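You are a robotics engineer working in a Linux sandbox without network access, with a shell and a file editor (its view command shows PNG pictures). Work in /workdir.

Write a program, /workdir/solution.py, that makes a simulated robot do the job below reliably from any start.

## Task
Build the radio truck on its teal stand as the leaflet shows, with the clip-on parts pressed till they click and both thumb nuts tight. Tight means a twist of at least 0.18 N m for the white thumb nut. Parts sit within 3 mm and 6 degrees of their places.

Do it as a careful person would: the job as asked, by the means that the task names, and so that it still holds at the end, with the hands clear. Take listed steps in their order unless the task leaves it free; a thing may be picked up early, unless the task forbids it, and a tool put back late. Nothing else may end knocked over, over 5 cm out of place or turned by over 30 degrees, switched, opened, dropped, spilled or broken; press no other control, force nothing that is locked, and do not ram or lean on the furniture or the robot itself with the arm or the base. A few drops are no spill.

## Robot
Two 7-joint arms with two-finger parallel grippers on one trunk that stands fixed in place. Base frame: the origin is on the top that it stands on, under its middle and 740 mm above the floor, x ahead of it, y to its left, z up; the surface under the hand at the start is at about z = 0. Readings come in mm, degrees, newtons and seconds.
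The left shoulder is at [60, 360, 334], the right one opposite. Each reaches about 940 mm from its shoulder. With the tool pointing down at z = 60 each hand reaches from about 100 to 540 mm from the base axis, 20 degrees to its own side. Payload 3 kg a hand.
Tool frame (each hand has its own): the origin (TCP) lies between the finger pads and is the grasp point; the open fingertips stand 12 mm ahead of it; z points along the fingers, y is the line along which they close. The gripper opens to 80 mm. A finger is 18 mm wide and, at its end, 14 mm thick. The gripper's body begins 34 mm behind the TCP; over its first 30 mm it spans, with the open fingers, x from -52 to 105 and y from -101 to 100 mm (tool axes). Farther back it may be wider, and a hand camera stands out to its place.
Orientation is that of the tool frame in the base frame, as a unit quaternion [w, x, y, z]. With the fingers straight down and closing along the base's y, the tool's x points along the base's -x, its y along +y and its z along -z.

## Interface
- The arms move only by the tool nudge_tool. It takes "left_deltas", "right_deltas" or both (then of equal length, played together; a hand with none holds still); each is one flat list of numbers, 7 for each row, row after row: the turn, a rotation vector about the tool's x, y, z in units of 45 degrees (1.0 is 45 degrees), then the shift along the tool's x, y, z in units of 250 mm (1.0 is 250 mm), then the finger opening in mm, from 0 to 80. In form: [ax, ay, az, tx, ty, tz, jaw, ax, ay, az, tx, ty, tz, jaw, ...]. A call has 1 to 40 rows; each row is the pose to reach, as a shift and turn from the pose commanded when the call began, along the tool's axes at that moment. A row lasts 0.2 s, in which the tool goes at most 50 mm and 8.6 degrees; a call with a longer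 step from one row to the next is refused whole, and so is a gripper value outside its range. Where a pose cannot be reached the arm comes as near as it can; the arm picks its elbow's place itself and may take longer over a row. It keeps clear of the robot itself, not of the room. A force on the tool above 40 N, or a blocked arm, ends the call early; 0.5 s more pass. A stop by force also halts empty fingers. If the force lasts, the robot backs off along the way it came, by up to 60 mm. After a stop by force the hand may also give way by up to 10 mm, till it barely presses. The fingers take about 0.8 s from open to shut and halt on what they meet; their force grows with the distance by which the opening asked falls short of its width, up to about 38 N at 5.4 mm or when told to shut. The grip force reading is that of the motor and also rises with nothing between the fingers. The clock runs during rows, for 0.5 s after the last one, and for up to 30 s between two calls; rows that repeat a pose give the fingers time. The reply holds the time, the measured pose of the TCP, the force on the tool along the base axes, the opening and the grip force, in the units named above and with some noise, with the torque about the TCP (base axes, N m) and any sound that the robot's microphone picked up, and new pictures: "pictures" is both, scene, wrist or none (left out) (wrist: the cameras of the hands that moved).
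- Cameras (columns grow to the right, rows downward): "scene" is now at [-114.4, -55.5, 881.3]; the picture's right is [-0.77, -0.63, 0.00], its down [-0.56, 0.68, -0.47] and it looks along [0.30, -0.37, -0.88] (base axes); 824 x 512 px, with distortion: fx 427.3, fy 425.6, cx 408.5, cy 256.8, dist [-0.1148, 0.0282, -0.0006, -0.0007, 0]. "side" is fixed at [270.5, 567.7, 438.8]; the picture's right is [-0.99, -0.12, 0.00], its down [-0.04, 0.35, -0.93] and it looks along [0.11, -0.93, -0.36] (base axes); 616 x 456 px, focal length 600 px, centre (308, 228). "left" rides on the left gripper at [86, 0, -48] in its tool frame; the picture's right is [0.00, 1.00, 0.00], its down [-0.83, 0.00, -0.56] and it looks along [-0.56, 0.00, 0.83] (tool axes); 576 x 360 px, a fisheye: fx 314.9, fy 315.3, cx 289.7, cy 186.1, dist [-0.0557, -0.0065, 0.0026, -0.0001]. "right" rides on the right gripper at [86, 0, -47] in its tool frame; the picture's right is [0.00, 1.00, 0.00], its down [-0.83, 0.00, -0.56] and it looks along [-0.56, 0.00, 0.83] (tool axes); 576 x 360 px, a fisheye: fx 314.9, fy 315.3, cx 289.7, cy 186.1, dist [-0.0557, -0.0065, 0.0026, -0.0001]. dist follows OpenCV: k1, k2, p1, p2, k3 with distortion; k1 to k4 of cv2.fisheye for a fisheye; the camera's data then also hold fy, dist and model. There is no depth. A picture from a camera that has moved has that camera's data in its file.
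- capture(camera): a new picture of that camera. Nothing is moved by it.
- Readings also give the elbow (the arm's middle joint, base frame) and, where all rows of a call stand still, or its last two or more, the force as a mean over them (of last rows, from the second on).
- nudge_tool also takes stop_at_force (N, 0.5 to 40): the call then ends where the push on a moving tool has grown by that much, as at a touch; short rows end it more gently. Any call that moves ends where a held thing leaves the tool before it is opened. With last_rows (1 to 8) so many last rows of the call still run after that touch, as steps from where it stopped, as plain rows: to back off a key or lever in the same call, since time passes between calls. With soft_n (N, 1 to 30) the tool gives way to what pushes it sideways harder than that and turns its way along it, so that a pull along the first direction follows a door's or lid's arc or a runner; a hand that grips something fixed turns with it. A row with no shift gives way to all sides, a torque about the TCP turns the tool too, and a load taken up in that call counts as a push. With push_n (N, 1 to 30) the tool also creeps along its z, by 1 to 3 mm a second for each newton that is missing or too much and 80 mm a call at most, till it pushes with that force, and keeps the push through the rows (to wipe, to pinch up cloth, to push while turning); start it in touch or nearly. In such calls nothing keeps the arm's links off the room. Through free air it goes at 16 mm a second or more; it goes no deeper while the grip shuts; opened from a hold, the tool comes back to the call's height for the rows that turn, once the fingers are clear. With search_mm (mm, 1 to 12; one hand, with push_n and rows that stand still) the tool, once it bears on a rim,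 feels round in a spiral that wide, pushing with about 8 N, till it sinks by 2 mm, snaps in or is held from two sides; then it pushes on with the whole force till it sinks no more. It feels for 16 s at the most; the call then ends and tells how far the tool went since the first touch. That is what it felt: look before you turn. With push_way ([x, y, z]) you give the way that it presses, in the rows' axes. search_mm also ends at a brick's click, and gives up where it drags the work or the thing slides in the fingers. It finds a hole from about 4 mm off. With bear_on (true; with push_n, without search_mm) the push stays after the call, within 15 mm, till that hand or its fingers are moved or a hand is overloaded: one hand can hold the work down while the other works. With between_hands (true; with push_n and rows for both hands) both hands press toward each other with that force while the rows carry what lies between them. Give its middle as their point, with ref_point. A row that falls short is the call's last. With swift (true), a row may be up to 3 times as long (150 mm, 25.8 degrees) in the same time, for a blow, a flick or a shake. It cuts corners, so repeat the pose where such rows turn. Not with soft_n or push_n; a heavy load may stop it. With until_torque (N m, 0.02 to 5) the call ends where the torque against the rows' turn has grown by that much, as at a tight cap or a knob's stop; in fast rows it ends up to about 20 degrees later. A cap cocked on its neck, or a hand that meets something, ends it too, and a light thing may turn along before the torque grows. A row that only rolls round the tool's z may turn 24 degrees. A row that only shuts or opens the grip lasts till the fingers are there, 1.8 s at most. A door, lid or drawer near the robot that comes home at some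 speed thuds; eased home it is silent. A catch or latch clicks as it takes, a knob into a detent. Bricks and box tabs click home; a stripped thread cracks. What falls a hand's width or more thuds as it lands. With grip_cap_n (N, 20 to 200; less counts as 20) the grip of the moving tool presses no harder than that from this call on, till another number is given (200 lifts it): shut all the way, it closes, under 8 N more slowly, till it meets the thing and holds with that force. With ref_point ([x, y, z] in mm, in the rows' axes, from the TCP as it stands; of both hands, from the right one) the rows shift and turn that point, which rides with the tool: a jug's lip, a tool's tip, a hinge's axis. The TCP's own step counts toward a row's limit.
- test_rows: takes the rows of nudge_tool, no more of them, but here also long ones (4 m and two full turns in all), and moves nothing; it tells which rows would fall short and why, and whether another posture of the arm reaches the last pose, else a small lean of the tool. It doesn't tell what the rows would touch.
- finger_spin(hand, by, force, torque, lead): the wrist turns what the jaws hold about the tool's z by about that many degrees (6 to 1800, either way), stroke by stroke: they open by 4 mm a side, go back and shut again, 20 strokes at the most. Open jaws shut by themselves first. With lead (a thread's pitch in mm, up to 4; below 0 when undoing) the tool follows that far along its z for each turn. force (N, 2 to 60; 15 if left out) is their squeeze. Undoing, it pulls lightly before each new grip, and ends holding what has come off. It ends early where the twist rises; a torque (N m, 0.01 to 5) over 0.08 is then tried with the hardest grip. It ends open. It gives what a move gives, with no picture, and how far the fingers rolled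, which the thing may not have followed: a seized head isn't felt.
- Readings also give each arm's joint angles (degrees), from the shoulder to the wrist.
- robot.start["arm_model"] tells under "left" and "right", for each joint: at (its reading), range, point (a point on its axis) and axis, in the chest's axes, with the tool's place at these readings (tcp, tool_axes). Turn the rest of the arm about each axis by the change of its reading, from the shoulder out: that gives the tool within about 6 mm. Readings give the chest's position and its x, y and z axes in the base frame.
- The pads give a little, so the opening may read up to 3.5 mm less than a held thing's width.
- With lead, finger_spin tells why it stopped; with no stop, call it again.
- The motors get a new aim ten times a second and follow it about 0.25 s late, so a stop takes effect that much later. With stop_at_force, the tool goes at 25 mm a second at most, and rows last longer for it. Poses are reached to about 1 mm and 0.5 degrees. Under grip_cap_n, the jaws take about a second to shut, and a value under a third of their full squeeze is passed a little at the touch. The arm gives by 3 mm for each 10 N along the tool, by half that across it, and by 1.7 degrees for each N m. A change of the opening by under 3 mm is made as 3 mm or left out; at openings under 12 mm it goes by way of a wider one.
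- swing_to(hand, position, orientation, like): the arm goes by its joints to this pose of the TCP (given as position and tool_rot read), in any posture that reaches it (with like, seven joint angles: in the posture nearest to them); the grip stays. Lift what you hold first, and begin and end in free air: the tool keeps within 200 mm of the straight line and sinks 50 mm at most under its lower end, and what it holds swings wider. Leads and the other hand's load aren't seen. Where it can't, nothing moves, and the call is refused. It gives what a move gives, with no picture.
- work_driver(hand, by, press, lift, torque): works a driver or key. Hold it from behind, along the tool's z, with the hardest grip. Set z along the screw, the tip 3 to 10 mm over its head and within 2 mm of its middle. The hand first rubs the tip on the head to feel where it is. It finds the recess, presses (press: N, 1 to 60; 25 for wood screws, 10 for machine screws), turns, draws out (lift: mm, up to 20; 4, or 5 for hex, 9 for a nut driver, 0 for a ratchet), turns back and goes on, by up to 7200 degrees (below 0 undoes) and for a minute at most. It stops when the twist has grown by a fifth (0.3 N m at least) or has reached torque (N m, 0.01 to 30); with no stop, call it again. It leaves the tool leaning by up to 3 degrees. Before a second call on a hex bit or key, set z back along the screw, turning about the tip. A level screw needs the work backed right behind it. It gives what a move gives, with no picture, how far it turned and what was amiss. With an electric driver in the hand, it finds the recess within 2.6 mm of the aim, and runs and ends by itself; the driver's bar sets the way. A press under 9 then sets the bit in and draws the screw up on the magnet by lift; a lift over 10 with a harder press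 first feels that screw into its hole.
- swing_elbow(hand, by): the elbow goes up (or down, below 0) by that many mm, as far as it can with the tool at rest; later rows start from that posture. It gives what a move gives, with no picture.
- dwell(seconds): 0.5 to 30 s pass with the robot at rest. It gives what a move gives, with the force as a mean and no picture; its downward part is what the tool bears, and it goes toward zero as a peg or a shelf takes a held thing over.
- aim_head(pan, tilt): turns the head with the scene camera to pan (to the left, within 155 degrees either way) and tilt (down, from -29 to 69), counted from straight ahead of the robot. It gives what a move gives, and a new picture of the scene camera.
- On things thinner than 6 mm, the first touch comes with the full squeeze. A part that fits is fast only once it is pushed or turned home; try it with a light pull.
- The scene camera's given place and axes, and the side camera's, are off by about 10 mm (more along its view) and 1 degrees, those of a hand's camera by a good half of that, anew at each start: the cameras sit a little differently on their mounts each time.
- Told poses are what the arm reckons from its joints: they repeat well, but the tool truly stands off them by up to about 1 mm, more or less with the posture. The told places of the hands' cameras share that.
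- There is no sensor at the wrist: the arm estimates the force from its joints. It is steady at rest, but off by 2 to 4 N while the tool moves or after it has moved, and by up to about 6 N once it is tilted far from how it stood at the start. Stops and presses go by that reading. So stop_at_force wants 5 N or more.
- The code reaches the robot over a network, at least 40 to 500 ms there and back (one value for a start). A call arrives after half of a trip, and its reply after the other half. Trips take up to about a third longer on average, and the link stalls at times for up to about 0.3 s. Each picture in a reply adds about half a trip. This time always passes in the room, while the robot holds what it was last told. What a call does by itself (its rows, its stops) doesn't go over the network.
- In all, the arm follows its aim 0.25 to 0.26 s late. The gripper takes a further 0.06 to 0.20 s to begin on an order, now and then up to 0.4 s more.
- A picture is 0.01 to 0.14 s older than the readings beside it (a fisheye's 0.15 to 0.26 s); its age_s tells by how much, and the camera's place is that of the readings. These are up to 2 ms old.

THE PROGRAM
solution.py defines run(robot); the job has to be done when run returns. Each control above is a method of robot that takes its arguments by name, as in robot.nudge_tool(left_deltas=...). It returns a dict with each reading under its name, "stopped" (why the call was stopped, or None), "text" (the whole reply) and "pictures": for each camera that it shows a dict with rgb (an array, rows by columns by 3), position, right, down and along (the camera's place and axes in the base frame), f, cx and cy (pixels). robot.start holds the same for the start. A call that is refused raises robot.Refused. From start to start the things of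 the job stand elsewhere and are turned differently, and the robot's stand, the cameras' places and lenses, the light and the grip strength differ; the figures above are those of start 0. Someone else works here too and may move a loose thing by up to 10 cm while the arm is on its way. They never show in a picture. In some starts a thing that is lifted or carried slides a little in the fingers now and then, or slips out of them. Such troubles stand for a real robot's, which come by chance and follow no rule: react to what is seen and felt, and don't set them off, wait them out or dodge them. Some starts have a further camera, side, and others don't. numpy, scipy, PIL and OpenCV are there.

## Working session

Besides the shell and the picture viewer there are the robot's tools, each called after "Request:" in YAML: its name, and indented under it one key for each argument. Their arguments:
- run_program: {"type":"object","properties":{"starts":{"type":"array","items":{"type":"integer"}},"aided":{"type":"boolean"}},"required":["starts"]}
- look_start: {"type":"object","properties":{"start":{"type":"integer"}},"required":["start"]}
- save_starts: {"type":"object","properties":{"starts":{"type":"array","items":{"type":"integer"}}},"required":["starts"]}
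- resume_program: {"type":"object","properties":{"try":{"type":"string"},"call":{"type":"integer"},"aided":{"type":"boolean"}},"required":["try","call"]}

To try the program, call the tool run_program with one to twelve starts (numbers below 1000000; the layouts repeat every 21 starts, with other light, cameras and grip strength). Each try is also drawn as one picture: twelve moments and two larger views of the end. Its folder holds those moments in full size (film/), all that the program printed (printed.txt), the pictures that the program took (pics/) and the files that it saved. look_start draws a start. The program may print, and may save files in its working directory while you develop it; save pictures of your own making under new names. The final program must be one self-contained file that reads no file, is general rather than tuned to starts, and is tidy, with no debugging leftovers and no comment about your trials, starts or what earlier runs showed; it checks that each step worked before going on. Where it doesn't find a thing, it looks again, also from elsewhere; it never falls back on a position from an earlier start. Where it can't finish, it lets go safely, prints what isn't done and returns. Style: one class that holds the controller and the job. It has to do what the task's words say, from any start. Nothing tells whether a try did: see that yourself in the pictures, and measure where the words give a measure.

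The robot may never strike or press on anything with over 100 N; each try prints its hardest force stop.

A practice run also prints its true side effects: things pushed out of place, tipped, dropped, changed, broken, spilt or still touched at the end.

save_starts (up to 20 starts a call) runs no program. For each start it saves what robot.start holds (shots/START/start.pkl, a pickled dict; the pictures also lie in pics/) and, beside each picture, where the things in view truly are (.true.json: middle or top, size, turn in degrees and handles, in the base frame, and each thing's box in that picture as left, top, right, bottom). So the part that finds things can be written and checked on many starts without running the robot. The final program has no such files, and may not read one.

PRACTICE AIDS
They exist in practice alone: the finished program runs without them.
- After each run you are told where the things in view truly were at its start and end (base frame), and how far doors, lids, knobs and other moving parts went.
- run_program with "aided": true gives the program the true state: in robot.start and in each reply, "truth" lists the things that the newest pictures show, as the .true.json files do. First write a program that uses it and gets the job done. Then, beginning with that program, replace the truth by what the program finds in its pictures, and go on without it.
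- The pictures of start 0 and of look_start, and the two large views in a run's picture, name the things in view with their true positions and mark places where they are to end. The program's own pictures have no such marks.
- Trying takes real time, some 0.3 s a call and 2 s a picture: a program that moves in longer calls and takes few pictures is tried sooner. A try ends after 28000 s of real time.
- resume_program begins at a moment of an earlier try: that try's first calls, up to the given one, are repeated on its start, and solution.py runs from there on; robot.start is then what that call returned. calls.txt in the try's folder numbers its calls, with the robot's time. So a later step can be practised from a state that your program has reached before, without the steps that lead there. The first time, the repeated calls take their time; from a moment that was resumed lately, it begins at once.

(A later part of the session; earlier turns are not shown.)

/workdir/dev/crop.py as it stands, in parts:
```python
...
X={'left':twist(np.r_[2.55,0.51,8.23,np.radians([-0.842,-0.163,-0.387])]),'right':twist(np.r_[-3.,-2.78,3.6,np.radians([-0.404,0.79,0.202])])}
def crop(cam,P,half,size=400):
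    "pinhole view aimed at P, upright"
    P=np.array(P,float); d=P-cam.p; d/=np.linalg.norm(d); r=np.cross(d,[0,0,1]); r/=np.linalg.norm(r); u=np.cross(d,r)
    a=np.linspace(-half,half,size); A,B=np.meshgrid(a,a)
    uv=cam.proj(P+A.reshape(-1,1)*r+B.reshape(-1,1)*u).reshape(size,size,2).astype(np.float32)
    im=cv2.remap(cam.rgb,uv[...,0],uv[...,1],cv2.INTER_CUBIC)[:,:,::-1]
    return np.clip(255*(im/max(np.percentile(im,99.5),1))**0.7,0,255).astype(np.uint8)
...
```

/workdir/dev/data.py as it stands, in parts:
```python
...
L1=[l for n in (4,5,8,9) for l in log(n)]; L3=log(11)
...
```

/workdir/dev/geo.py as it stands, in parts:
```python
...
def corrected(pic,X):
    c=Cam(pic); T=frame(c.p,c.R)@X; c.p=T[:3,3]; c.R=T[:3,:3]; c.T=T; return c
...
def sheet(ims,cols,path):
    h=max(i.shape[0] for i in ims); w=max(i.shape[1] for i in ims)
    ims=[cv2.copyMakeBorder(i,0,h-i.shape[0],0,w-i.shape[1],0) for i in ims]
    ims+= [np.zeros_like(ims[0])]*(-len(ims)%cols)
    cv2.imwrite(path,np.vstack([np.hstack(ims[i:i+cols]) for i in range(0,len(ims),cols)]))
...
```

```bash
cd /workdir/dev; cat cam.py base.py kin.py
```

```text
import numpy as np, cv2, json, pickle
class Cam:
    def __init__(s, d):
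        s.p=np.array(d['position'],float)
        R=np.array([d['right'],d['down'],d['along']],float).T
        u,_,vt=np.linalg.svd(R); s.R=u@vt
        s.K=np.array([[d['f'],0,d['cx']],[0,d.get('fy',d['f']),d['cy']],[0,0,1]],float)
        s.model=d.get('model'); s.dist=np.array(d.get('dist',[0,0,0,0,0]),float)
        s.rgb=d.get('rgb')
    def proj(s,P):
        P=np.atleast_2d(np.array(P,float)); q=(P-s.p)@s.R
        if s.model=='fisheye':
            r=np.hypot(q[:,0],q[:,1]); th=np.arctan2(r,q[:,2]); k=s.dist
            td=th*(1+k[0]*th**2+k[1]*th**4+k[2]*th**6+k[3]*th**8)
            xy=q[:,:2]*(td/np.maximum(r,1e-9))[:,None]
            return xy*[s.K[0,0],s.K[1,1]]+s.K[:2,2]
        return cv2.projectPoints(q,np.zeros(3),np.zeros(3),s.K,s.dist)[0].reshape(-1,2)
    def ray(s,uv):
        uv=np.atleast_2d(np.array(uv,float))
        if s.model=='fisheye':
            xy=(uv-s.K[:2,2])/[s.K[0,0],s.K[1,1]]; td=np.hypot(*xy.T); th=td.copy(); k=s.dist
            for _ in range(12): th=td/(1+k[0]*th**2+k[1]*th**4+k[2]*th**6+k[3]*th**8)
            d=np.c_[xy*(np.sin(th)/np.maximum(td,1e-9))[:,None],np.cos(th)]
        else:
            xy=cv2.undistortPoints(uv.reshape(-1,1,2),s.K,s.dist).reshape(-1,2)
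            d=np.c_[xy,np.ones(len(xy))]; d/=np.linalg.norm(d,axis=1)[:,None]
        return d@s.R.T
    def onz(s,uv,z=0):
        d=s.ray(uv); return s.p+d*((z-s.p[2])/d[:,2])[:,None]
def load(base):
    d=json.load(open(base+'.json')); d['rgb']=cv2.imread(base+'.png')[:,:,::-1].copy(); return Cam(d)
def tri(cams,uvs):
    A=np.zeros((3,3)); b=np.zeros(3)
    for c,uv in zip(cams,uvs):
        d=c.ray(uv)[0]; M=np.eye(3)-np.outer(d,d); A+=M; b+=M@c.p
    return np.linalg.solve(A,b)
def ortho(c,x0,x1,y0,y1,res,z=0):
    xs=np.arange(x1,x0,-res); ys=np.arange(y1,y0,-res)
    X,Y=np.meshgrid(xs,ys,indexing='ij')
    uv=c.proj(np.c_[X.ravel(),Y.ravel(),np.full(X.size,z)]).reshape(*X.shape,2).astype(np.float32)
    return cv2.remap(c.rgb,uv[...,0],uv[...,1],cv2.INTER_CUBIC)
import numpy as np
from scipy.spatial.transform import Rotation as Rot
DOWN=np.diag([-1.,1.,-1.])
def rz(a): return Rot.from_euler('z',a,degrees=True).as_matrix()
def ry(a): return Rot.from_euler('y',a,degrees=True).as_matrix()
def rx(a): return Rot.from_euler('x',a,degrees=True).as_matrix()
def q2R(q): return Rot.from_quat([q[1],q[2],q[3],q[0]]).as_matrix()
def R2q(R):
    q=Rot.from_matrix(R).as_quat(); return [float(q[3]),float(q[0]),float(q[1]),float(q[2])]
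class Bot:
    def __init__(s,robot):
        s.r=robot; s.last=dict(robot.start); s.jaw={h:80. for h in('left','right')}
        for h in s.jaw:
            w=s.last[h+'_gripper_width']
            s.jaw[h]=80. if w>79 else (0. if s.last[h+'_grasp_force']>10 else w)
    def pose(s,h): return np.array(s.last[h+'_position'],float), q2R(s.last[h+'_tool_rot'])
    def take(s,r):
        s.last.update(r); return r
    def rows(s,h,p,R,jaw,step=45,turn=8):
        p0,R0=s.pose(h); d=R0.T@(np.array(p,float)-p0); w=Rot.from_matrix(R0.T@R).as_rotvec(degrees=True)
        n=int(max(1,np.ceil(np.linalg.norm(d)/step),np.ceil(np.linalg.norm(w)/turn)))
        return [list(w*k/n/45)+list(d*k/n/250)+[jaw] for k in range(1,n+1)]
    def move(s,h,p=None,R=None,jaw=None,step=45,turn=8,hold=0,**kw):
        p0,R0=s.pose(h)
        p=p0 if p is None else p; R=R0 if R is None else R
        if jaw is not None: s.jaw[h]=float(jaw)
        rows=s.rows(h,p,R,s.jaw[h],step,turn)
        rows=rows+[rows[-1]]*hold
        more=len(rows)>40
        kw.setdefault('pictures','none')
        r=s.take(s.r.nudge_tool(**{h+'_deltas':[float(x) for row in rows[:40] for x in row]},**kw))
        if more and not r['stopped']: return s.move(h,p,R,jaw,step,turn,hold,**kw)
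        return r
    def show(s,h,tag=''):
        l=s.last
        print(tag,'t',l['clock'],l[h+'_position'],l[h+'_tool_rot'],'F',l[h+'_contact_force'],'M',l[h+'_moment'],'w',l[h+'_gripper_width'],'g',l[h+'_grasp_force'],'q',l[h+'_joint angles'],'stop',l['stopped'])
from kin import Chain
def fr(p,R):
    T=np.eye(4); T[:3,:3]=R; T[:3,3]=p; return T
def swing(b,h,p,R,like=None):
    ch=Chain(b.r.start,h); G=fr(p,R)
    s=ch.seed(G) if like is None else np.array([like],float)
    q,e=ch.ik(G,s,s)
    if e[0]>1: print('no ik',h,p,e); return None
    try: r=b.take(b.r.swing_to(hand=h,position=[float(x) for x in p],orientation=R2q(R),like=[float(x) for x in q[0]]))
    except b.r.Refused as x: print('refused',h,p,q[0].round(),x); return None
    r['asked']=q[0]
    return r
def park(b,h,q=(0,-15,0,60,0,90,0)):
    ch=Chain(b.r.start,h); T=ch.fk(q)[0]
    r=b.take(b.r.swing_to(hand=h,position=[float(x) for x in T[:3,3]],orientation=R2q(T[:3,:3]),like=[float(x) for x in q]))
    print('park',h,T[:3,3].round(),r[h+'_joint angles'],r['stopped'])
import numpy as np
from scipy.spatial.transform import Rotation as Rot
class Chain:
    def __init__(s,start,hand):
        m=start['arm_model'][hand]; A=np.array(start['chest axes'],float).T; c=np.array(start['chest position'],float)
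        s.at=np.array(m['at']); s.lim=np.array(m['range'],float)
        s.axis=np.array(m['axis'])@A.T; s.axis/=np.linalg.norm(s.axis,axis=1)[:,None]; s.point=np.array(m['point'])@A.T+c
        s.tool=np.eye(4); s.tool[:3,:3]=A@np.array(m['tool_axes']).T; s.tool[:3,3]=A@m['tcp']+c
        s.K=np.array([np.cross(np.eye(3),a) for a in s.axis]); s.K2=s.K@s.K
    def links(s,q):
        a=np.radians(np.atleast_2d(q)-s.at)[:,:,None,None]
        R=np.eye(3)+np.sin(a)*s.K+(1-np.cos(a))*s.K2
        T=np.zeros(R.shape[:2]+(4,4)); T[...,:3,:3]=R; T[...,3,3]=1; T[...,:3,3]=s.point-np.einsum('njab,jb->nja',R,s.point)
        for j in range(1,7): T[:,j]=T[:,j-1]@T[:,j]
        return T
    def fk(s,q): return s.links(q)[:,6]@s.tool
    def jac(s,q):
        L=s.links(q); T=L[:,6]@s.tool
        ax=np.einsum('njab,jb->nja',L[...,:3,:3],s.axis); pt=np.einsum('njab,jb->nja',L[...,:3,:3],s.point)+L[...,:3,3]
        J=np.concatenate([np.cross(ax,T[:,None,:3,3]-pt)/300,ax],2).transpose(0,2,1)
        return T,J
    def ik(s,goal,q,like=None,iters=30,margin=4):
        goal=np.asarray(goal).reshape(-1,4,4); q=np.array(np.broadcast_to(q,(len(goal),7)),float)
        W=np.array([.1,.1,1,.1,.15,.1,.03])
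        for it in range(iters):
            T,J=s.jac(q)
            e=np.c_[(goal[:,:3,3]-T[:,:3,3])/300,Rot.from_matrix(goal[:,:3,:3]@T[:,:3,:3].transpose(0,2,1)).as_rotvec()]
            lam=0.02 if it<iters-8 else 1e-4
            pull=np.zeros_like(q) if like is None or it>=iters-8 else np.radians(like-q)*W*0.6
            H=J@J.transpose(0,2,1)+lam*np.eye(6)
            dq=pull+np.einsum('nij,ni->nj',J,np.linalg.solve(H,(e-np.einsum('nij,nj->ni',J,pull))[...,None])[...,0])
            dq*=np.minimum(1,0.5/np.maximum(abs(dq).max(1),1e-9))[:,None]
            q=np.clip(q+np.degrees(dq),s.lim[:,0]+margin,s.lim[:,1]-margin)
        return q,np.linalg.norm(e,axis=1)*300
    def seed(s,goal):
        goal=np.asarray(goal).reshape(-1,4,4); w=goal[:,:3,3]-207*goal[:,:3,2]-s.point[1]
        az=np.degrees(np.arctan2(w[:,1],w[:,0])); y=goal[:,:3,1]; x=goal[:,:3,0]; z=goal[:,:3,2]
        yaw=np.degrees(np.arctan2(-x[:,1]-y[:,0],-x[:,0]+y[:,1]))
        q=np.tile([0,10,0,125,0,40,0.],(len(goal),1)); q[:,0]=az*s.axis[0,2]
        q[:,6]=((az-yaw)*s.axis[0,2]+225)%360-225
        return q
```

```bash
cd /workdir/dev; cat geo.py data.py lay.py crop.py
```

```text
import numpy as np, cv2, pickle
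from scipy.spatial import ConvexHull
from scipy.spatial.transform import Rotation as Rot
from cam import Cam
from base import rz,ry,rx,DOWN,q2R
def frame(p=(0,0,0),R=np.eye(3)):
    T=np.eye(4); T[:3,:3]=R; T[:3,3]=p; return T
def app(T,P): return np.asarray(P,float)@T[:3,:3].T+T[:3,3]
inv=np.linalg.inv
def twist(v):
    return frame(v[:3],Rot.from_rotvec(v[3:6]).as_matrix())
def box(x0,x1,y0,y1,z0,z1,c): return (np.array([[x,y,z] for x in(x0,x1) for y in(y0,y1) for z in(z0,z1)],float),c)
def rod(a,b,r,c,r2=None,n=20):
    a=np.array(a,float); b=np.array(b,float); d=(b-a)/np.linalg.norm(b-a)
    u=np.cross(d,[1,0,0] if abs(d[0])<0.9 else [0,1,0]); u/=np.linalg.norm(u); v=np.cross(d,u)
    t=np.arange(n)*2*np.pi/n; ring=(np.outer(np.cos(t),u)+np.outer(np.sin(t),v))*(1+3.3/n**2)
    return (np.vstack([a+r*ring,b+(r if r2 is None else r2)*ring]),c)
def peg(x,y,z0,z1,r,c,r2=None,n=20): return rod((x,y,z0),(x,y,z1),r,c,r2,n)
def slab(xz,y0,y1,c): return (np.array([[x,y,z] for x,z in xz for y in (y0,y1)],float),c)
class Shape:
    def __init__(s,solids,step=1.5):
        s.colours=[c for _,c in solids]; s.V=np.vstack([v for v,_ in solids]); s.planes=[]
        I=[];J=[];Tt=[];N1=[];N2=[];S=[]; off=0
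        for k,(v,_) in enumerate(solids):
            h=ConvexHull(v); eq=h.equations
            s.planes.append(eq[np.unique(np.round(eq,4)+0.,axis=0,return_index=True)[1]])
            for f,nb in enumerate(h.neighbors):
                for m,g in enumerate(nb):
                    if g>f and eq[f,:3]@eq[g,:3]<0.9999:
                        i,j=np.delete(h.simplices[f],m); n=max(1,int(round(np.linalg.norm(v[i]-v[j])/step)))
                        for t in (np.arange(n)+.5)/n: I.append(i+off);J.append(j+off);Tt.append(t);N1.append(eq[f,:3]);N2.append(eq[g,:3]);S.append(k)
            off+=len(v)
        I,J,Tt,N1,N2,S=map(np.array,(I,J,Tt,N1,N2,S))
        s.eq=np.vstack(s.planes); s.first=np.cumsum([0]+[len(p) for p in s.planes[:-1]])
        P=s.V[I]*(1-Tt[:,None])+s.V[J]*Tt[:,None]
        depth=np.maximum.reduceat(P@s.eq[:,:3].T+s.eq[:,3],s.first,axis=1); depth[np.arange(len(P)),S]=9
        keep=depth.min(1)>-0.05
        same=np.array(s.colours)[S][:,None]==np.array(s.colours)[None]
        for a,b in((N1,N2),(N2,N1)):
            Q=P+0.3*b-0.1*a
            dq=np.maximum.reduceat(Q@s.eq[:,:3].T+s.eq[:,3],s.first,axis=1)
            Q=P+0.3*b+0.2*a
            do=np.maximum.reduceat(Q@s.eq[:,:3].T+s.eq[:,3],s.first,axis=1)
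            keep&=~(((dq<0)&same).any(1)&(do.min(1)>0))
        s.I,s.J,s.t,s.N1,s.N2,s.S,s.P=I[keep],J[keep],Tt[keep],N1[keep],N2[keep],S[keep],P[keep]
        s.D=s.V[s.J]-s.V[s.I]; s.D/=np.linalg.norm(s.D,axis=1)[:,None]
        s.sharp=(s.N1*s.N2).sum(1)<0.87
    def cast(s,o,d):
        "entry and exit of rays o+t d for each solid"
        den=d@s.eq[:,:3].T; num=-(np.atleast_2d(o)@s.eq[:,:3].T+s.eq[:,3])
        den=np.where(abs(den)<1e-9,1e-9,den); t=num/den
        tin=np.maximum.reduceat(np.where(den<0,t,-1e9),s.first,axis=1); tout=np.minimum.reduceat(np.where(den>0,t,1e9),s.first,axis=1)
        return tin,tout
    def hides(s,P,eye,margin=0.4):
        d=eye-P; L=np.linalg.norm(d,axis=1)[:,None]; tin,tout=s.cast(P,d/L)
        return ((tout-np.maximum(tin,0)>margin)&(tin<L)).any(1)
    def seen(s,eye):
        f1=((eye-s.P)*s.N1).sum(1)>0; f2=((eye-s.P)*s.N2).sum(1)>0
        k=np.flatnonzero((f1^f2)|(f1&f2&s.sharp))
        return k[~s.hides(s.P[k],eye)]
def measure(cam,img,P,D,reach):
    uv=cam.proj(P); tg=cam.proj(P+0.1*D)-uv; tg/=np.linalg.norm(tg,axis=1)[:,None]+1e-9; n=np.c_[-tg[:,1],tg[:,0]]
    g=np.stack([((cam.proj(P+0.05*e)-uv)*n).sum(1)/0.05 for e in np.eye(3)],1)
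    o=np.arange(-reach-1,reach+1.01,0.5); pts=uv[:,None]+n[:,None]*o[None,:,None]
    prof=sum(cv2.remap(img,(pts[...,0]+k*tg[:,:1]).astype(np.float32),(pts[...,1]+k*tg[:,1:]).astype(np.float32),cv2.INTER_LINEAR) for k in(-1.2,0,1.2))/3
    gr=np.linalg.norm(prof[:,2:]-prof[:,:-2],axis=2); oo=o[1:-1]
    mid=gr[:,1:-1]; peak=(mid>=gr[:,:-2])&(mid>=gr[:,2:])
    sc=np.sqrt(mid)*peak*np.exp(-0.5*(oo[1:-1]/(0.7*reach))**2); k=sc.argmax(1)+1; a=np.arange(len(P))
    l,m,r=gr[a,k-1],gr[a,k],gr[a,k+1]; d=oo[k]+0.25*(l-r)/np.minimum(l-2*m+r,-1e-6)
    H,W=img.shape[:2]; ok=(sc.max(1)>0)&(uv[:,0]>reach+2)&(uv[:,0]<W-reach-3)&(uv[:,1]>reach+2)&(uv[:,1]<H-reach-3)&(np.hypot(uv[:,0]-W/2,uv[:,1]-H/2)<305)
    w=ok*m**2/(m**2+7.**2)
    return uv,n,g,np.where(ok,d,0),w
def prep(rgb): return cv2.GaussianBlur(rgb.astype(np.float32),(0,0),0.6)
NOM=None
def corrected(pic,X):
    c=Cam(pic); T=frame(c.p,c.R)@X; c.p=T[:3,3]; c.R=T[:3,:3]; c.T=T; return c
def overlay(cam,shape,T,zoom=4,pad=14,size=None,gain=None,draw=True):
    k=shape.seen(app(inv(T),cam.p)); uv=cam.proj(app(T,shape.P[k]))
    lo=uv.min(0)-pad; hi=uv.max(0)+pad
    if size: zoom=min(size[0]/(hi-lo)[0],size[1]/(hi-lo)[1]); c=(lo+hi)/2; lo=c-np.array(size)/zoom/2; wh=size
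    else: wh=tuple(((hi-lo)*zoom).astype(int))
    M=np.array([[zoom,0,-lo[0]*zoom],[0,zoom,-lo[1]*zoom]])
    im=cv2.warpAffine(cam.rgb,M,tuple(map(int,wh)),flags=cv2.INTER_CUBIC)[:,:,::-1]
    im=np.clip(255*(im/max(np.percentile(im,99.5),1))**0.75,0,255).astype(np.uint8).copy()
    if draw:
        for p in (uv-lo)*zoom: cv2.circle(im,(int(p[0]*16),int(p[1]*16)),14,(255,0,255),-1,cv2.LINE_AA,4)
    return im
def sheet(ims,cols,path):
    h=max(i.shape[0] for i in ims); w=max(i.shape[1] for i in ims)
    ims=[cv2.copyMakeBorder(i,0,h-i.shape[0],0,w-i.shape[1],0) for i in ims]
    ims+= [np.zeros_like(ims[0])]*(-len(ims)%cols)
    cv2.imwrite(path,np.vstack([np.hstack(ims[i:i+cols]) for i in range(0,len(ims),cols)]))
def bundle(build,par,free,views,poses,X,free_X=(),dof=(0,1,5),reaches=(10,8,6,4,3,2,2,2),quiet=False,step=1.5):
    """views: (pic, hand key, pose key[, tool pose]); fits sizes, poses and hand-eye"""
    par=dict(par); pk=list(poses); xk=list(free_X); imgs=[prep(v[0]['rgb']) for v in views]
    n=len(free)+6*len(pk)+6*len(xk)
    for reach in reaches:
        sh=Shape(build(par),step); dV=[]
        for f in free:
            q=dict(par); q[f]+=0.01; dV.append((np.vstack([v for v,_ in build(q)])-sh.V)/0.01)
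        A=[];B=[];W=[];own=[]
        for vi,(v,img) in enumerate(zip(views,imgs)):
            cam=corrected(v[0],X[v[1]]); T=poses[v[2]]; k=sh.seen(app(inv(T),cam.p))
            if len(k)==0: continue
            P=app(T,sh.P[k]); uv,nn,g,d,w=measure(cam,img,P,sh.D[k]@T[:3,:3].T,reach)
            if len(v)<4 or not v[3]: w=w*((uv[:,1]<275)|((abs(uv[:,0]-288)<105)))
            J=np.zeros((len(k),n))
            for a,dv in enumerate(dV): J[:,a]=(((dv[sh.I[k]]*(1-sh.t[k,None])+dv[sh.J[k]]*sh.t[k,None])@T[:3,:3].T)*g).sum(1)
            o=len(free)+6*pk.index(v[2]); J[:,o:o+3]=g; J[:,o+3:o+6]=np.cross(P-T[:3,3],g)
            if v[1] in xk:
                o=len(free)+6*len(pk)+6*xk.index(v[1]); J[:,o:o+3]=-g@cam.R; J[:,o+3:o+6]=-np.cross(P-cam.p,g)@cam.R
            A.append(J);B.append(d);W.append(w);own.append(np.full(len(d),vi))
        A,B,W,own=map(np.concatenate,(A,B,W,own)); x=np.zeros(n)
        lam=np.r_[[0.5]*len(free),np.tile([0.01 if i in dof else 1e12 for i in range(6)],len(pk)),np.tile([.01]*3+[10]*3,len(xk))]
        for it in range(6):
            r=B-A@x; w=W/(1+(r/max(0.5,reach*0.25))**2)**2
            x=np.linalg.solve(A.T@(A*w[:,None])+np.diag(lam),A.T@(w*B))
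        for a,f in enumerate(free): par[f]+=x[a]
        for a,k in enumerate(pk):
            v=x[len(free)+6*a:][:6]; T=poses[k].copy(); T[:3,:3]=Rot.from_rotvec(v[3:]).as_matrix()@T[:3,:3]; T[:3,3]+=v[:3]; poses[k]=T
        for a,k in enumerate(xk): X[k]=X[k]@twist(x[len(free)+6*len(pk)+6*a:][:6])
    if not quiet:
        print('med px',[round(float(np.median(abs(r[(own==i)&(W>0.4)]))),2) for i in range(len(views)) if ((own==i)&(W>0.4)).any()])
        print({f:round(float(par[f]),2) for f in free})
        for k in pk: print(' pose',k,poses[k][:3,3].round(2),Rot.from_matrix(poses[k][:3,:3]).as_euler('ZYX',degrees=True).round(2))
        for k in xk: print(' X',k,X[k][:3,3].round(2),Rot.from_matrix(X[k][:3,:3]).as_rotvec(degrees=True).round(3))
    return par
from geo import *
import os
def stand(p):
    return [box(-p['a'],p['a'],-p['b'],p['b'],0,p['h'],'teal'),box(-p['c'],p['c'],-p['d'],p['d'],p['h'],p['H'],'teal'),
      peg(-p['x'],0,p['H'],p['h1'],p['r1'],'steel'),peg(p['x'],0,p['H'],p['h1'],p['r2'],'steel')]+[peg(i*p['sx'],j*p['sy'],p['h'],p['h']+p['sh'],p['sr'],'steel') for i in(-1,1) for j in (-1,1)]
SP=dict(a=59.7,b=39.8,h=5.6,c=41.7,d=18.8,H=33,x=25,h1=39.8,r1=4.9,r2=2.9,sx=53,sy=33,sh=1,sr=2.7)
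def log(n):
    import glob
    return pickle.load(open(glob.glob(f'/workdir/runs/{n:03d}_*/log.pkl')[0],'rb'))
L1=[l for n in (4,5,8,9) for l in log(n)]; L3=log(11)
for l in L1: l['key']=l['hand']+'1'
for l in L3: l['key']=l['hand']+'3'
from scipy.optimize import least_squares
def rough(pics):
    U=np.array([[np.cos(a),np.sin(a)] for a in np.arange(16)*np.pi/8]); H=[]; V=Shape(stand(SP)).V[:16]; C=[]
    for p in pics:
        hsv=cv2.cvtColor(p['rgb'],cv2.COLOR_RGB2HSV); m=((abs(hsv[...,0].astype(int)-90)<12)&(hsv[...,1]>75)&(hsv[...,2]>25)).astype(np.uint8)
        m=cv2.morphologyEx(m,cv2.MORPH_OPEN,np.ones((3,3)))
        n,lab,st,ce=cv2.connectedComponentsWithStats(m); k=1+st[1:,4].argmax(); ys,xs=np.nonzero(lab==k)
        H.append((np.c_[xs,ys]@U.T).max(0)); C.append(Cam(p).onz(ce[k],10)[0])
    def res(v):
        T=frame((v[6],v[7],0),rz(v[8]))
        return np.concatenate([(corrected(p,twist(v)).proj(app(T,V))@U.T).max(0)-h for p,h in zip(pics,H)]+[v[:3]/8,v[3:6]/0.015])
    v=least_squares(res,np.r_[np.zeros(6),np.median(C,0)[:2],-90],loss='soft_l1',x_scale=[1,1,1,.01,.01,.01,1,1,1]).x
    return twist(v),frame((v[6],v[7],0),rz(v[8]))
if os.path.exists('X.pkl'): X=pickle.load(open('X.pkl','rb'))
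else:
    X={k:np.eye(4) for k in('left1','right1','left3')}
    poses={'left1':frame([325,0,0],rz(-90)),'right1':frame([325,0,0],rz(-90)),'left3':frame([312,0,0],rz(-90))}
    views=[(l['pic'],l['key'],l['key']) for l in L1+L3 if l['tag']=='cal']
    for k in X: X[k],poses[k]=rough([v[0] for v in views if v[1]==k]); print(X[k][:3,3],poses[k][:3,3])
    bundle(stand,SP,[],views,poses,X,free_X=X,reaches=(6,4,3,2,2))
    bundle(stand,SP,list(SP),views,dict(poses),dict(X),free_X=X,reaches=(3,2,2,2,2),dof=(0,1,2,5))
    pickle.dump(X,open('X.pkl','wb'))
def top(l,T,z,x0,x1,y0,y1,res,grid=10):
    cam=corrected(l['pic'],X[l['key']]); a=np.arange(x0,x1,res); b=np.arange(y1,y0,-res); A,B=np.meshgrid(a,b)
    uv=cam.proj(app(T,np.c_[A.ravel(),B.ravel(),np.full(A.size,z)])).reshape(*A.shape,2).astype(np.float32)
    im=cv2.remap(cam.rgb,uv[...,0],uv[...,1],cv2.INTER_CUBIC)[:,:,::-1]
    im=np.clip(255*(im/np.percentile(im,97))**0.8,0,255).astype(np.uint8).copy()
    for v in range(int(np.ceil(x0/grid))*grid,int(x1),grid): u=int((v-x0)/res); cv2.line(im,(u,0),(u,8),(0,255,255)); cv2.putText(im,str(v),(u-10,20),0,0.36,(0,0,255))
    for v in range(int(np.ceil(y0/grid))*grid,int(y1),grid): u=int((y1-v)/res); cv2.line(im,(0,u),(8,u),(0,255,255)); cv2.putText(im,str(v),(10,u+3),0,0.36,(0,0,255))
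    return im
import json,collections,numpy as np
def things(s):
    th={}
    for c in ['scene','right','left','side']:
        try: d=json.load(open(f'/workdir/shots/{s}/pics/000_{c}.true.json'))
        except: continue
        for t in d['things']: th[(t['name'],tuple(t['centre']))]=t
    return list(th.values())
if __name__=='__main__':
    D=collections.defaultdict(list)
    for s in range(20):
        for t in things(s): D[t['name']].append((s,t))
    for n,l in D.items():
        c=np.array([t['centre'] for s,t in l])
        print(n,len(l),set(tuple(t['size']) for s,t in l),'x',c[:,0].min(),c[:,0].max(),'y',c[:,1].min(),c[:,1].max(),'z',set(c[:,2]),'tilt',sorted(set(t['tilt'] for s,t in l)))
        print('    ',' '.join('%d:(%d,%d,%d)'%(s,*t['centre'][:2],t['yaw']) for s,t in l))
from geo import *
import sys
X={'left':twist(np.r_[2.55,0.51,8.23,np.radians([-0.842,-0.163,-0.387])]),'right':twist(np.r_[-3.,-2.78,3.6,np.radians([-0.404,0.79,0.202])])}
def crop(cam,P,half,size=400):
    "pinhole view aimed at P, upright"
    P=np.array(P,float); d=P-cam.p; d/=np.linalg.norm(d); r=np.cross(d,[0,0,1]); r/=np.linalg.norm(r); u=np.cross(d,r)
    a=np.linspace(-half,half,size); A,B=np.meshgrid(a,a)
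    uv=cam.proj(P+A.reshape(-1,1)*r+B.reshape(-1,1)*u).reshape(size,size,2).astype(np.float32)
    im=cv2.remap(cam.rgb,uv[...,0],uv[...,1],cv2.INTER_CUBIC)[:,:,::-1]
    return np.clip(255*(im/max(np.percentile(im,99.5),1))**0.7,0,255).astype(np.uint8)
if __name__=='__main__':
    L=pickle.load(open('../runs/005_start1/log.pkl','rb'))
    C={'bumper':((328,-166,7),38),'bull':((434,-66,12),40),'seat':((243,-70,15),32),'receiver':((214,17,8),26),'motor':((425,62,10),26),'exhaust':((295,126,7),28),'roll':((219,302,6),46),'geared':((359,279,27),66),'wheel':((403,153,9),34),'nut':((182,-33,7),20),'beacon':((337,122,8),16),'battery':((469,296,9),34),'aerial':((469,158,46),50),'plain':((124,156,27),66)}
    for k,tags in enumerate([['bumper','bull','seat','motor'],['receiver','exhaust','roll','geared','wheel','nut'],['beacon','battery','aerial','plain']]):
        ims=[]
        for t in tags: ims+=[crop(corrected(l['pic'],X[l['hand']]),*C[t],size=340) for l in L if l['tag']==t][:4]
        sheet(ims,4 if k==0 else 5 if k==1 else 6,f'../m{k+1}.png')
```

View /workdir/start0/pics/000_scene.png

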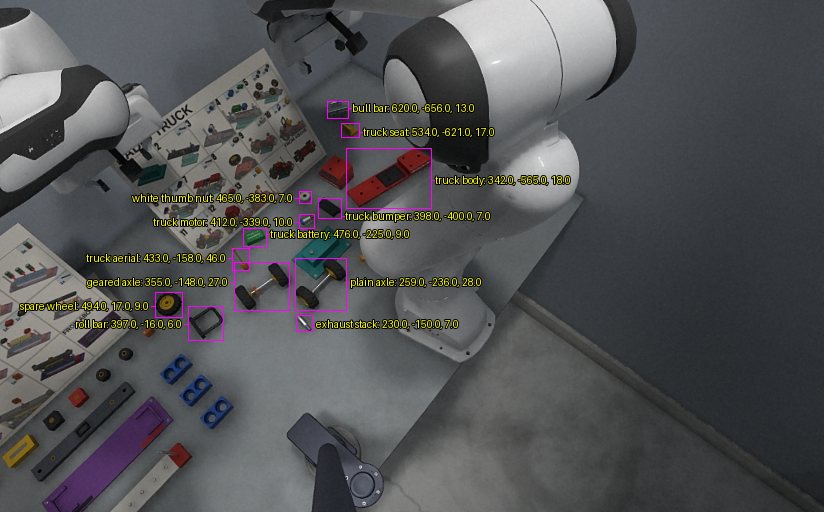

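```bash
cd /workdir; ls; ls start0/pics; cat solution.py; cd dev; python -c "
from data import *
import collections
print(collections.Counter((l['key'],l['tag']) for l in L1+L3))
"; cat ../shots/1/pics/000_scene.true.json | head -50; ls ../runs/011_start3; cat ../runs/011_start3/calls.txt | head
```

```text
dev
m.png
m1.png
m2.png
m3.png
m4.png
pics
runs
shots
solution.py
start0
000_left.json
000_left.png
000_right.json
000_right.png
000_scene.json
000_scene.png
000_side.json
000_side.png
import sys, os, pickle, time
sys.path.insert(0,'/workdir/dev')
from base import *
LOG=[]
def run(robot):
    b=Bot(robot); t0=time.time()
    def view(h,t,yaw,z,off,tag='',tilt=0):
        R=rz(yaw)@ry(tilt)@DOWN
        p=np.array([t[0],t[1],z])+rz(yaw)@np.array([off,0,0])
        if not swing(b,h,[int(p[0]),int(p[1]),max(z,165)],R): return
        r=b.move(h,p,R,hold=2,pictures='wrist')
        if r['stopped'] or np.linalg.norm(b.pose(h)[0]-p)>2: b.show(h,tag)
        LOG.append(dict(tag=tag,hand=h,pic=r['pictures'][h],pose=b.pose(h),q=b.last[h+'_joint angles'],w=b.last[h+'_gripper_width']))
        b.move(h,[p[0],p[1],max(z,165)])
    park(b,'right'); h='left'; swing(b,h,[350,0,300],DOWN)
    for yaw,z,off,tilt in [(0,110,-20,0),(-90,110,-20,0),(180,110,-20,0),(50,130,-30,0),(0,110,30,25),(-90,110,30,25),(0,170,-60,0),(180,110,30,25)]: view(h,(310,0),yaw,z,off,'cal',tilt)
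    for tag,t,z,off,yaws in [('chassis',(255,-130),85,20,(0,-90,180)),('chassis',(255,-206),85,20,(0,-90,180)),('chassis',(265,-270),85,20,(0,-90)),('chassis',(255,-206),130,10,(0,180)),
        ('body',(358,-180),65,20,(-90,180,0)),('body',(352,-249),65,20,(-90,180,0)),('body',(352,-249),115,10,(-45,180,0)),('body',(346,-310),70,10,(-90,0)),
        ('roll',(452,-49),60,25,(-120,-30,180,40)),('geared',(220,200),100,-40,(111,)),('plain',(510,281),90,10,(166,-104,-14))]:
        for yaw in yaws: view(h,t,yaw,z,off,tag)
    view(h,(255,-206),180,100,-75,'chassis',-30); view(h,(352,-249),0,100,-75,'body',-30); view(h,(352,-150),-90,100,-75,'body',-30); view(h,(255,-150),0,100,-60,'chassis',-30)
    pickle.dump(LOG,open('log.pkl','wb'))
Counter({('right1', 'cab'): 12, ('left3', 'body'): 12, ('right1', 'bull'): 10, ('right1', 'body'): 10, ('right1', 'chassis'): 10, ('left3', 'chassis'): 10, ('left1', 'cal'): 9, ('right1', 'cal'): 9, ('right1', 'seat'): 8, ('right1', 'receiver'): 8, ('right1', 'motor'): 8, ('right1', 'exhaust'): 8, ('left3', 'cal'): 8, ('right1', 'nut'): 6, ('right1', 'beacon'): 6, ('left1', 'battery'): 6, ('left1', 'aerial'): 6, ('left1', 'jaw'): 5, ('right1', 'jaw'): 5, ('left1', 'body'): 5, ('right1', 'bumper'): 4, ('left1', 'roll'): 4, ('left1', 'chassis'): 4, ('left3', 'roll'): 4, ('left1', 'geared'): 3, ('left1', 'plain'): 3, ('left1', 'wheel'): 3, ('right1', 'wheel'): 3, ('left1', 'bumper'): 3, ('right1', 'geared'): 3, ('left3', 'plain'): 3, ('right1', 'plain'): 1})
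{"time_s": 0.0, "things": [{"name": "truck chassis", "centre": [195.0, -251.0, 33.0], "size": [236.0, 52.0, 65.0], "yaw": 110.0, "tilt": 0, "foot_top_z": [0.0, 65.0], "box": [474, 284, 592, 356]}, {"name": "truck battery", "centre": [469.0, 296.0, 9.0], "size": [46.0, 27.0, 17.0], "yaw": -65.0, "tilt": 0, "foot_top_z": [0.0, 17.0], "box": [250, 207, 274, 227]}, {"name": "plain axle", "centre": [124.0, 156.0, 27.0], "size": [56.0, 108.0, 55.0], "yaw": -150.0, "tilt": 0, "foot_top_z": [0.0, 55.0], "box": [289, 338, 354, 396]}, {"name": "geared axle", "centre": [359.0, 279.0, 27.0], "size": [56.0, 108.0, 55.0], "yaw": -130.0, "tilt": 0, "foot_top_z": [0.0, 55.0], "box": [236, 230, 291, 285]}, {"name": "truck body", "centre": [342.0, -358.0, 18.0], "size": [230.0, 56.0, 36.0], "yaw": 83.0, "tilt": 0, "foot_top_z": [0.0, 36.0], "box": [516, 230, 628, 263]}, {"name": "spare wheel", "centre": [403.0, 153.0, 9.0], "size": [54.0, 54.0, 18.0], "yaw": -148.0, "tilt": 0, "foot_top_z": [0.0, 18.0], "box": [313, 226, 340, 251]}, {"name": "truck motor", "centre": [425.0, 62.0, 10.0], "size": [18.0, 33.0, 20.0], "yaw": 23.0, "tilt": 0, "foot_top_z": [0.0, 20.0], "box": [361, 220, 378, 234]}, {"name": "radio receiver", "centre": [214.0, 17.0, 8.0], "size": [22.0, 32.0, 16.0], "yaw": 114.0, "tilt": 0, "foot_top_z": [0.0, 16.0], "box": [388, 309, 405, 330]}, {"name": "truck bumper", "centre": [328.0, -166.0, 7.0], "size": [25.0, 58.0, 13.0], "yaw": -1.0, "tilt": 0, "foot_top_z": [0.0, 13.0], "box": [468, 253, 496, 269]}, {"name": "bull bar", "centre": [434.0, -66.0, 13.0], "size": [25.0, 58.0, 39.0], "yaw": -112.0, "tilt": 90, "foot_top_z": [0.0, 25.0], "box": [417, 203, 439, 231]}, {"name": "white thumb nut", "centre": [402.0, -2.0, 7.0], "size": [26.0, 26.0, 14.0], "yaw": 54.0, "tilt": 0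, "foot_top_z": [0.0, 14.0], "box": [394, 228, 406, 241]}, {"name": "white thumb nut", "centre": [182.0, -33.0, 7.0], "size": [26.0, 26.0, 14.0], "yaw": -31.0, "tilt": 0, "foot_top_z": [0.0, 14.0], "box": [416, 326, 429, 341]}, {"name": "truck seat", "centre": [243.0, -70.0, 17.0], "size": [28.0, 34.0, 33.0], "yaw": -95.0, "tilt": 0, "foot_top_z": [0.0, 33.0], "box": [432, 290, 447, 312]}, {"name": "roll bar", "centre": [219.0, 302.0, 6.0], "size": [18.0, 54.0, 60.0], "yaw": 157.0, "tilt": 97, "foot_top_z": [-6.0, 19.0], "box": [235, 307, 270, 342]}, {"name": "truck aerial", "centre": [469.0, 158.0, 46.0], "size": [14.0, 14.0, 92.0], "yaw": -107.0, "tilt": 0, "foot_top_z": [0.0, 92.0], "box": [316, 190, 329, 217]}, {"name": "exhaust stack", "centre": [295.0, 126.0, 7.0], "size": [14.0, 14.0, 42.0], "yaw": 124.0, "tilt": 90, "foot_top_z": [0.0, 14.0], "box": [330, 277, 350, 292]}]}calls.txt
film
film.png
log.pkl
pics
printed.txt
solution.py
1 3.8 s swing_to
2 5.4 s swing_to
3 6.8 s swing_to
4 8.2 s nudge_tool
5 9.3 s nudge_tool
6 12.3 s swing_to
7 13.8 s nudge_tool
8 14.8 s nudge_tool
9 17.8 s swing_to
10 19.2 s nudge_tool
```

```bash
cd /workdir/dev; cat > t_v.py <<'EOF'
from data import *
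from crop import crop
import sys
C={'bumper':((328,-166,7),38),'bull':((434,-66,12),40),'seat':((243,-70,15),30),'receiver':((214,17,8),24),'motor':((425,62,10),24),'exhaust':((295,126,7),28),'roll':((219,302,6),46),'geared':((359,279,27),66),'wheel':((403,153,9),34),'nut':((182,-33,7),20),'beacon':((337,122,8),16),'battery':((469,296,9),34),'aerial':((469,158,46),50),'plain':((124,156,27),66),'cab':((478,-312,25),55)}
tags=sys.argv[1].split(','); n=int(sys.argv[2]); size=int(sys.argv[3]); cols=int(sys.argv[4])
ims=[]
for t in tags:
    ls=[l for l in L1 if l['tag']==t]
    idx=np.unique(np.linspace(0,len(ls)-1,n).round().astype(int))
    ims+=[crop(corrected(ls[i]['pic'],X[ls[i]['key']]),*C[t],size=size) for i in idx]
sheet(ims,cols,'../m.png')
EOF
python t_v.py bumper,bull,seat,motor 5 300 5; cp ../m.png ../m1.png; python t_v.py receiver,exhaust,cab,nut 5 300 5; cp ../m.png ../m2.png
```

```text
(no output)
```

View /workdir/m1.png

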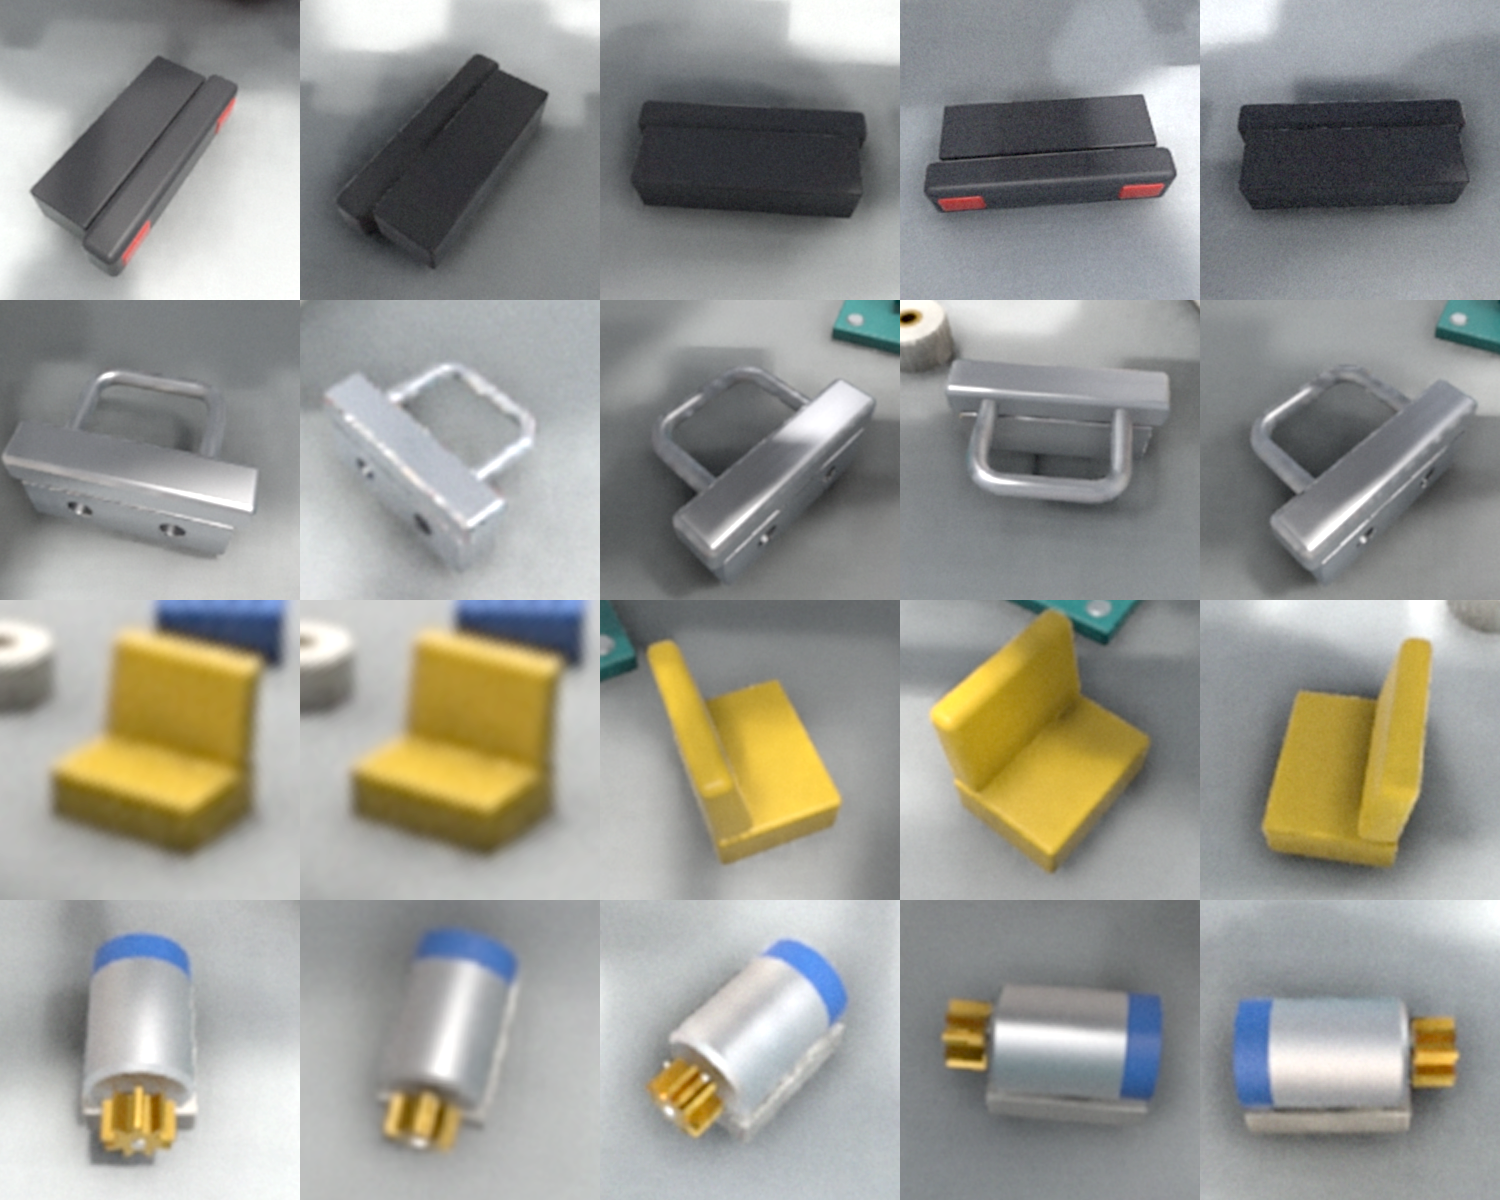

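View /workdir/m2.png

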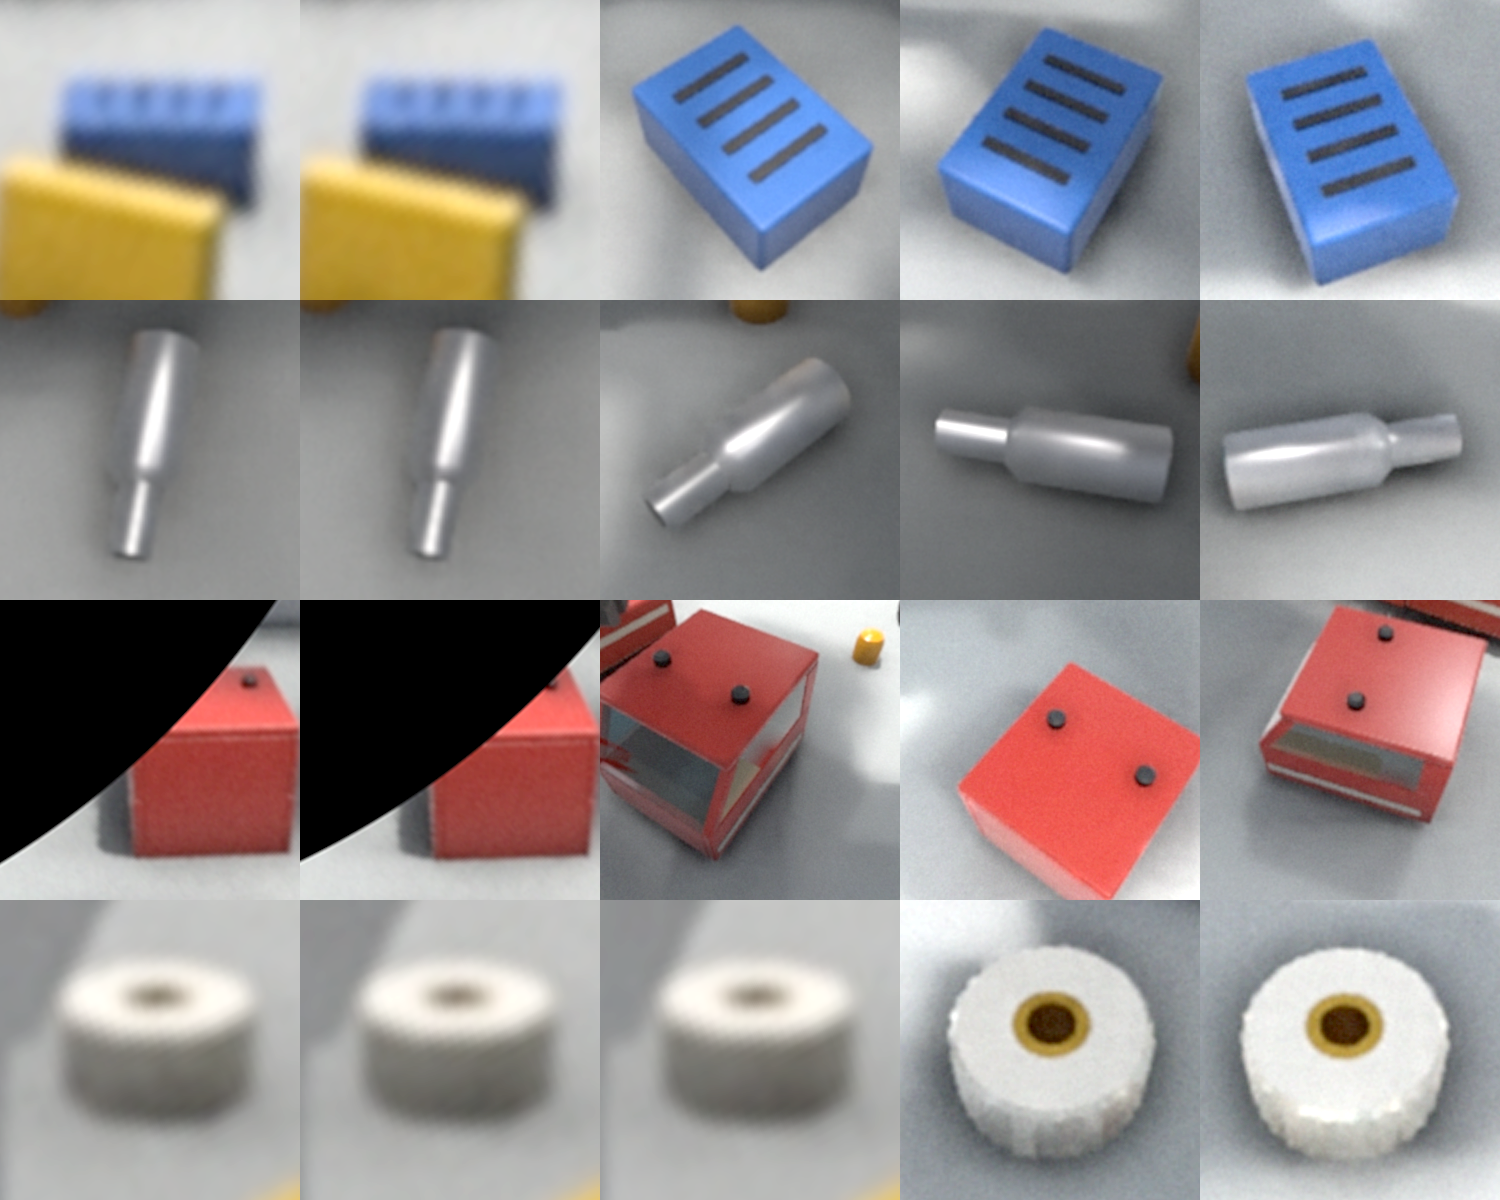

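```bash
cd /workdir/dev; python t_v.py geared,wheel,roll,battery,aerial,beacon 4 300 6; cp ../m.png ../m1.png; cat leaf.py; ls ../pics ../runs/003_start1/pics | head -40
```

```text
from cam import *
import glob
fs=sorted(glob.glob('../runs/003_start1/pics/0*_left.png'))[1:]
up=np.array([0.53,0,0.85]); outs=[]
for f in fs:
    c=load(f[:-4]); d=c.R[:,2]
    # virtual pinhole, upright
    n=np.array([0.85,0,-0.53]); t=(np.array([537,0,0])-c.p)@n/(d@n); ctr=c.p+t*d
    a=np.arange(-62,62,0.2); b=np.arange(62,-62,-0.2)
    A,B=np.meshgrid(a,b); P=ctr+A.reshape(-1,1)*[0,-1,0]+B.reshape(-1,1)*up
    uv=c.proj(P).reshape(*A.shape,2).astype(np.float32)
    im=cv2.remap(c.rgb,uv[...,0],uv[...,1],cv2.INTER_LANCZOS4)[:,:,::-1]
    im=np.clip(im.astype(float)*235/np.percentile(im,97),0,255).astype(np.uint8)
    outs.append(im)
o=outs[:5]+outs[5:10][::-1]+outs[10:]
cv2.imwrite('../m1.png',np.vstack([np.hstack(o[1:3]),np.hstack(o[3:5])]))
cv2.imwrite('../m2.png',np.vstack([np.hstack(o[5:7]),np.hstack(o[7:9])]))
cv2.imwrite('../m3.png',np.vstack([np.hstack(o[9:11]),np.hstack(o[11:13])]))
cv2.imwrite('../m4.png',np.vstack([np.hstack(o[13:15]),np.hstack([o[0],o[0]])]))
../pics:

../runs/003_start1/pics:
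000_left.json
000_left.png
000_right.json
000_right.png
000_scene.json
000_scene.png
000_side.json
000_side.png
003_left.json
003_left.png
004_left.json
004_left.png
006_left.json
006_left.png
007_left.json
007_left.png
008_left.json
008_left.png
010_left.json
010_left.png
011_left.json
011_left.png
012_left.json
012_left.png
014_left.json
014_left.png
015_left.json
015_left.png
016_left.json
016_left.png
018_left.json
018_left.png
019_left.json
019_left.png
020_left.json
020_left.png
022_left.json
```

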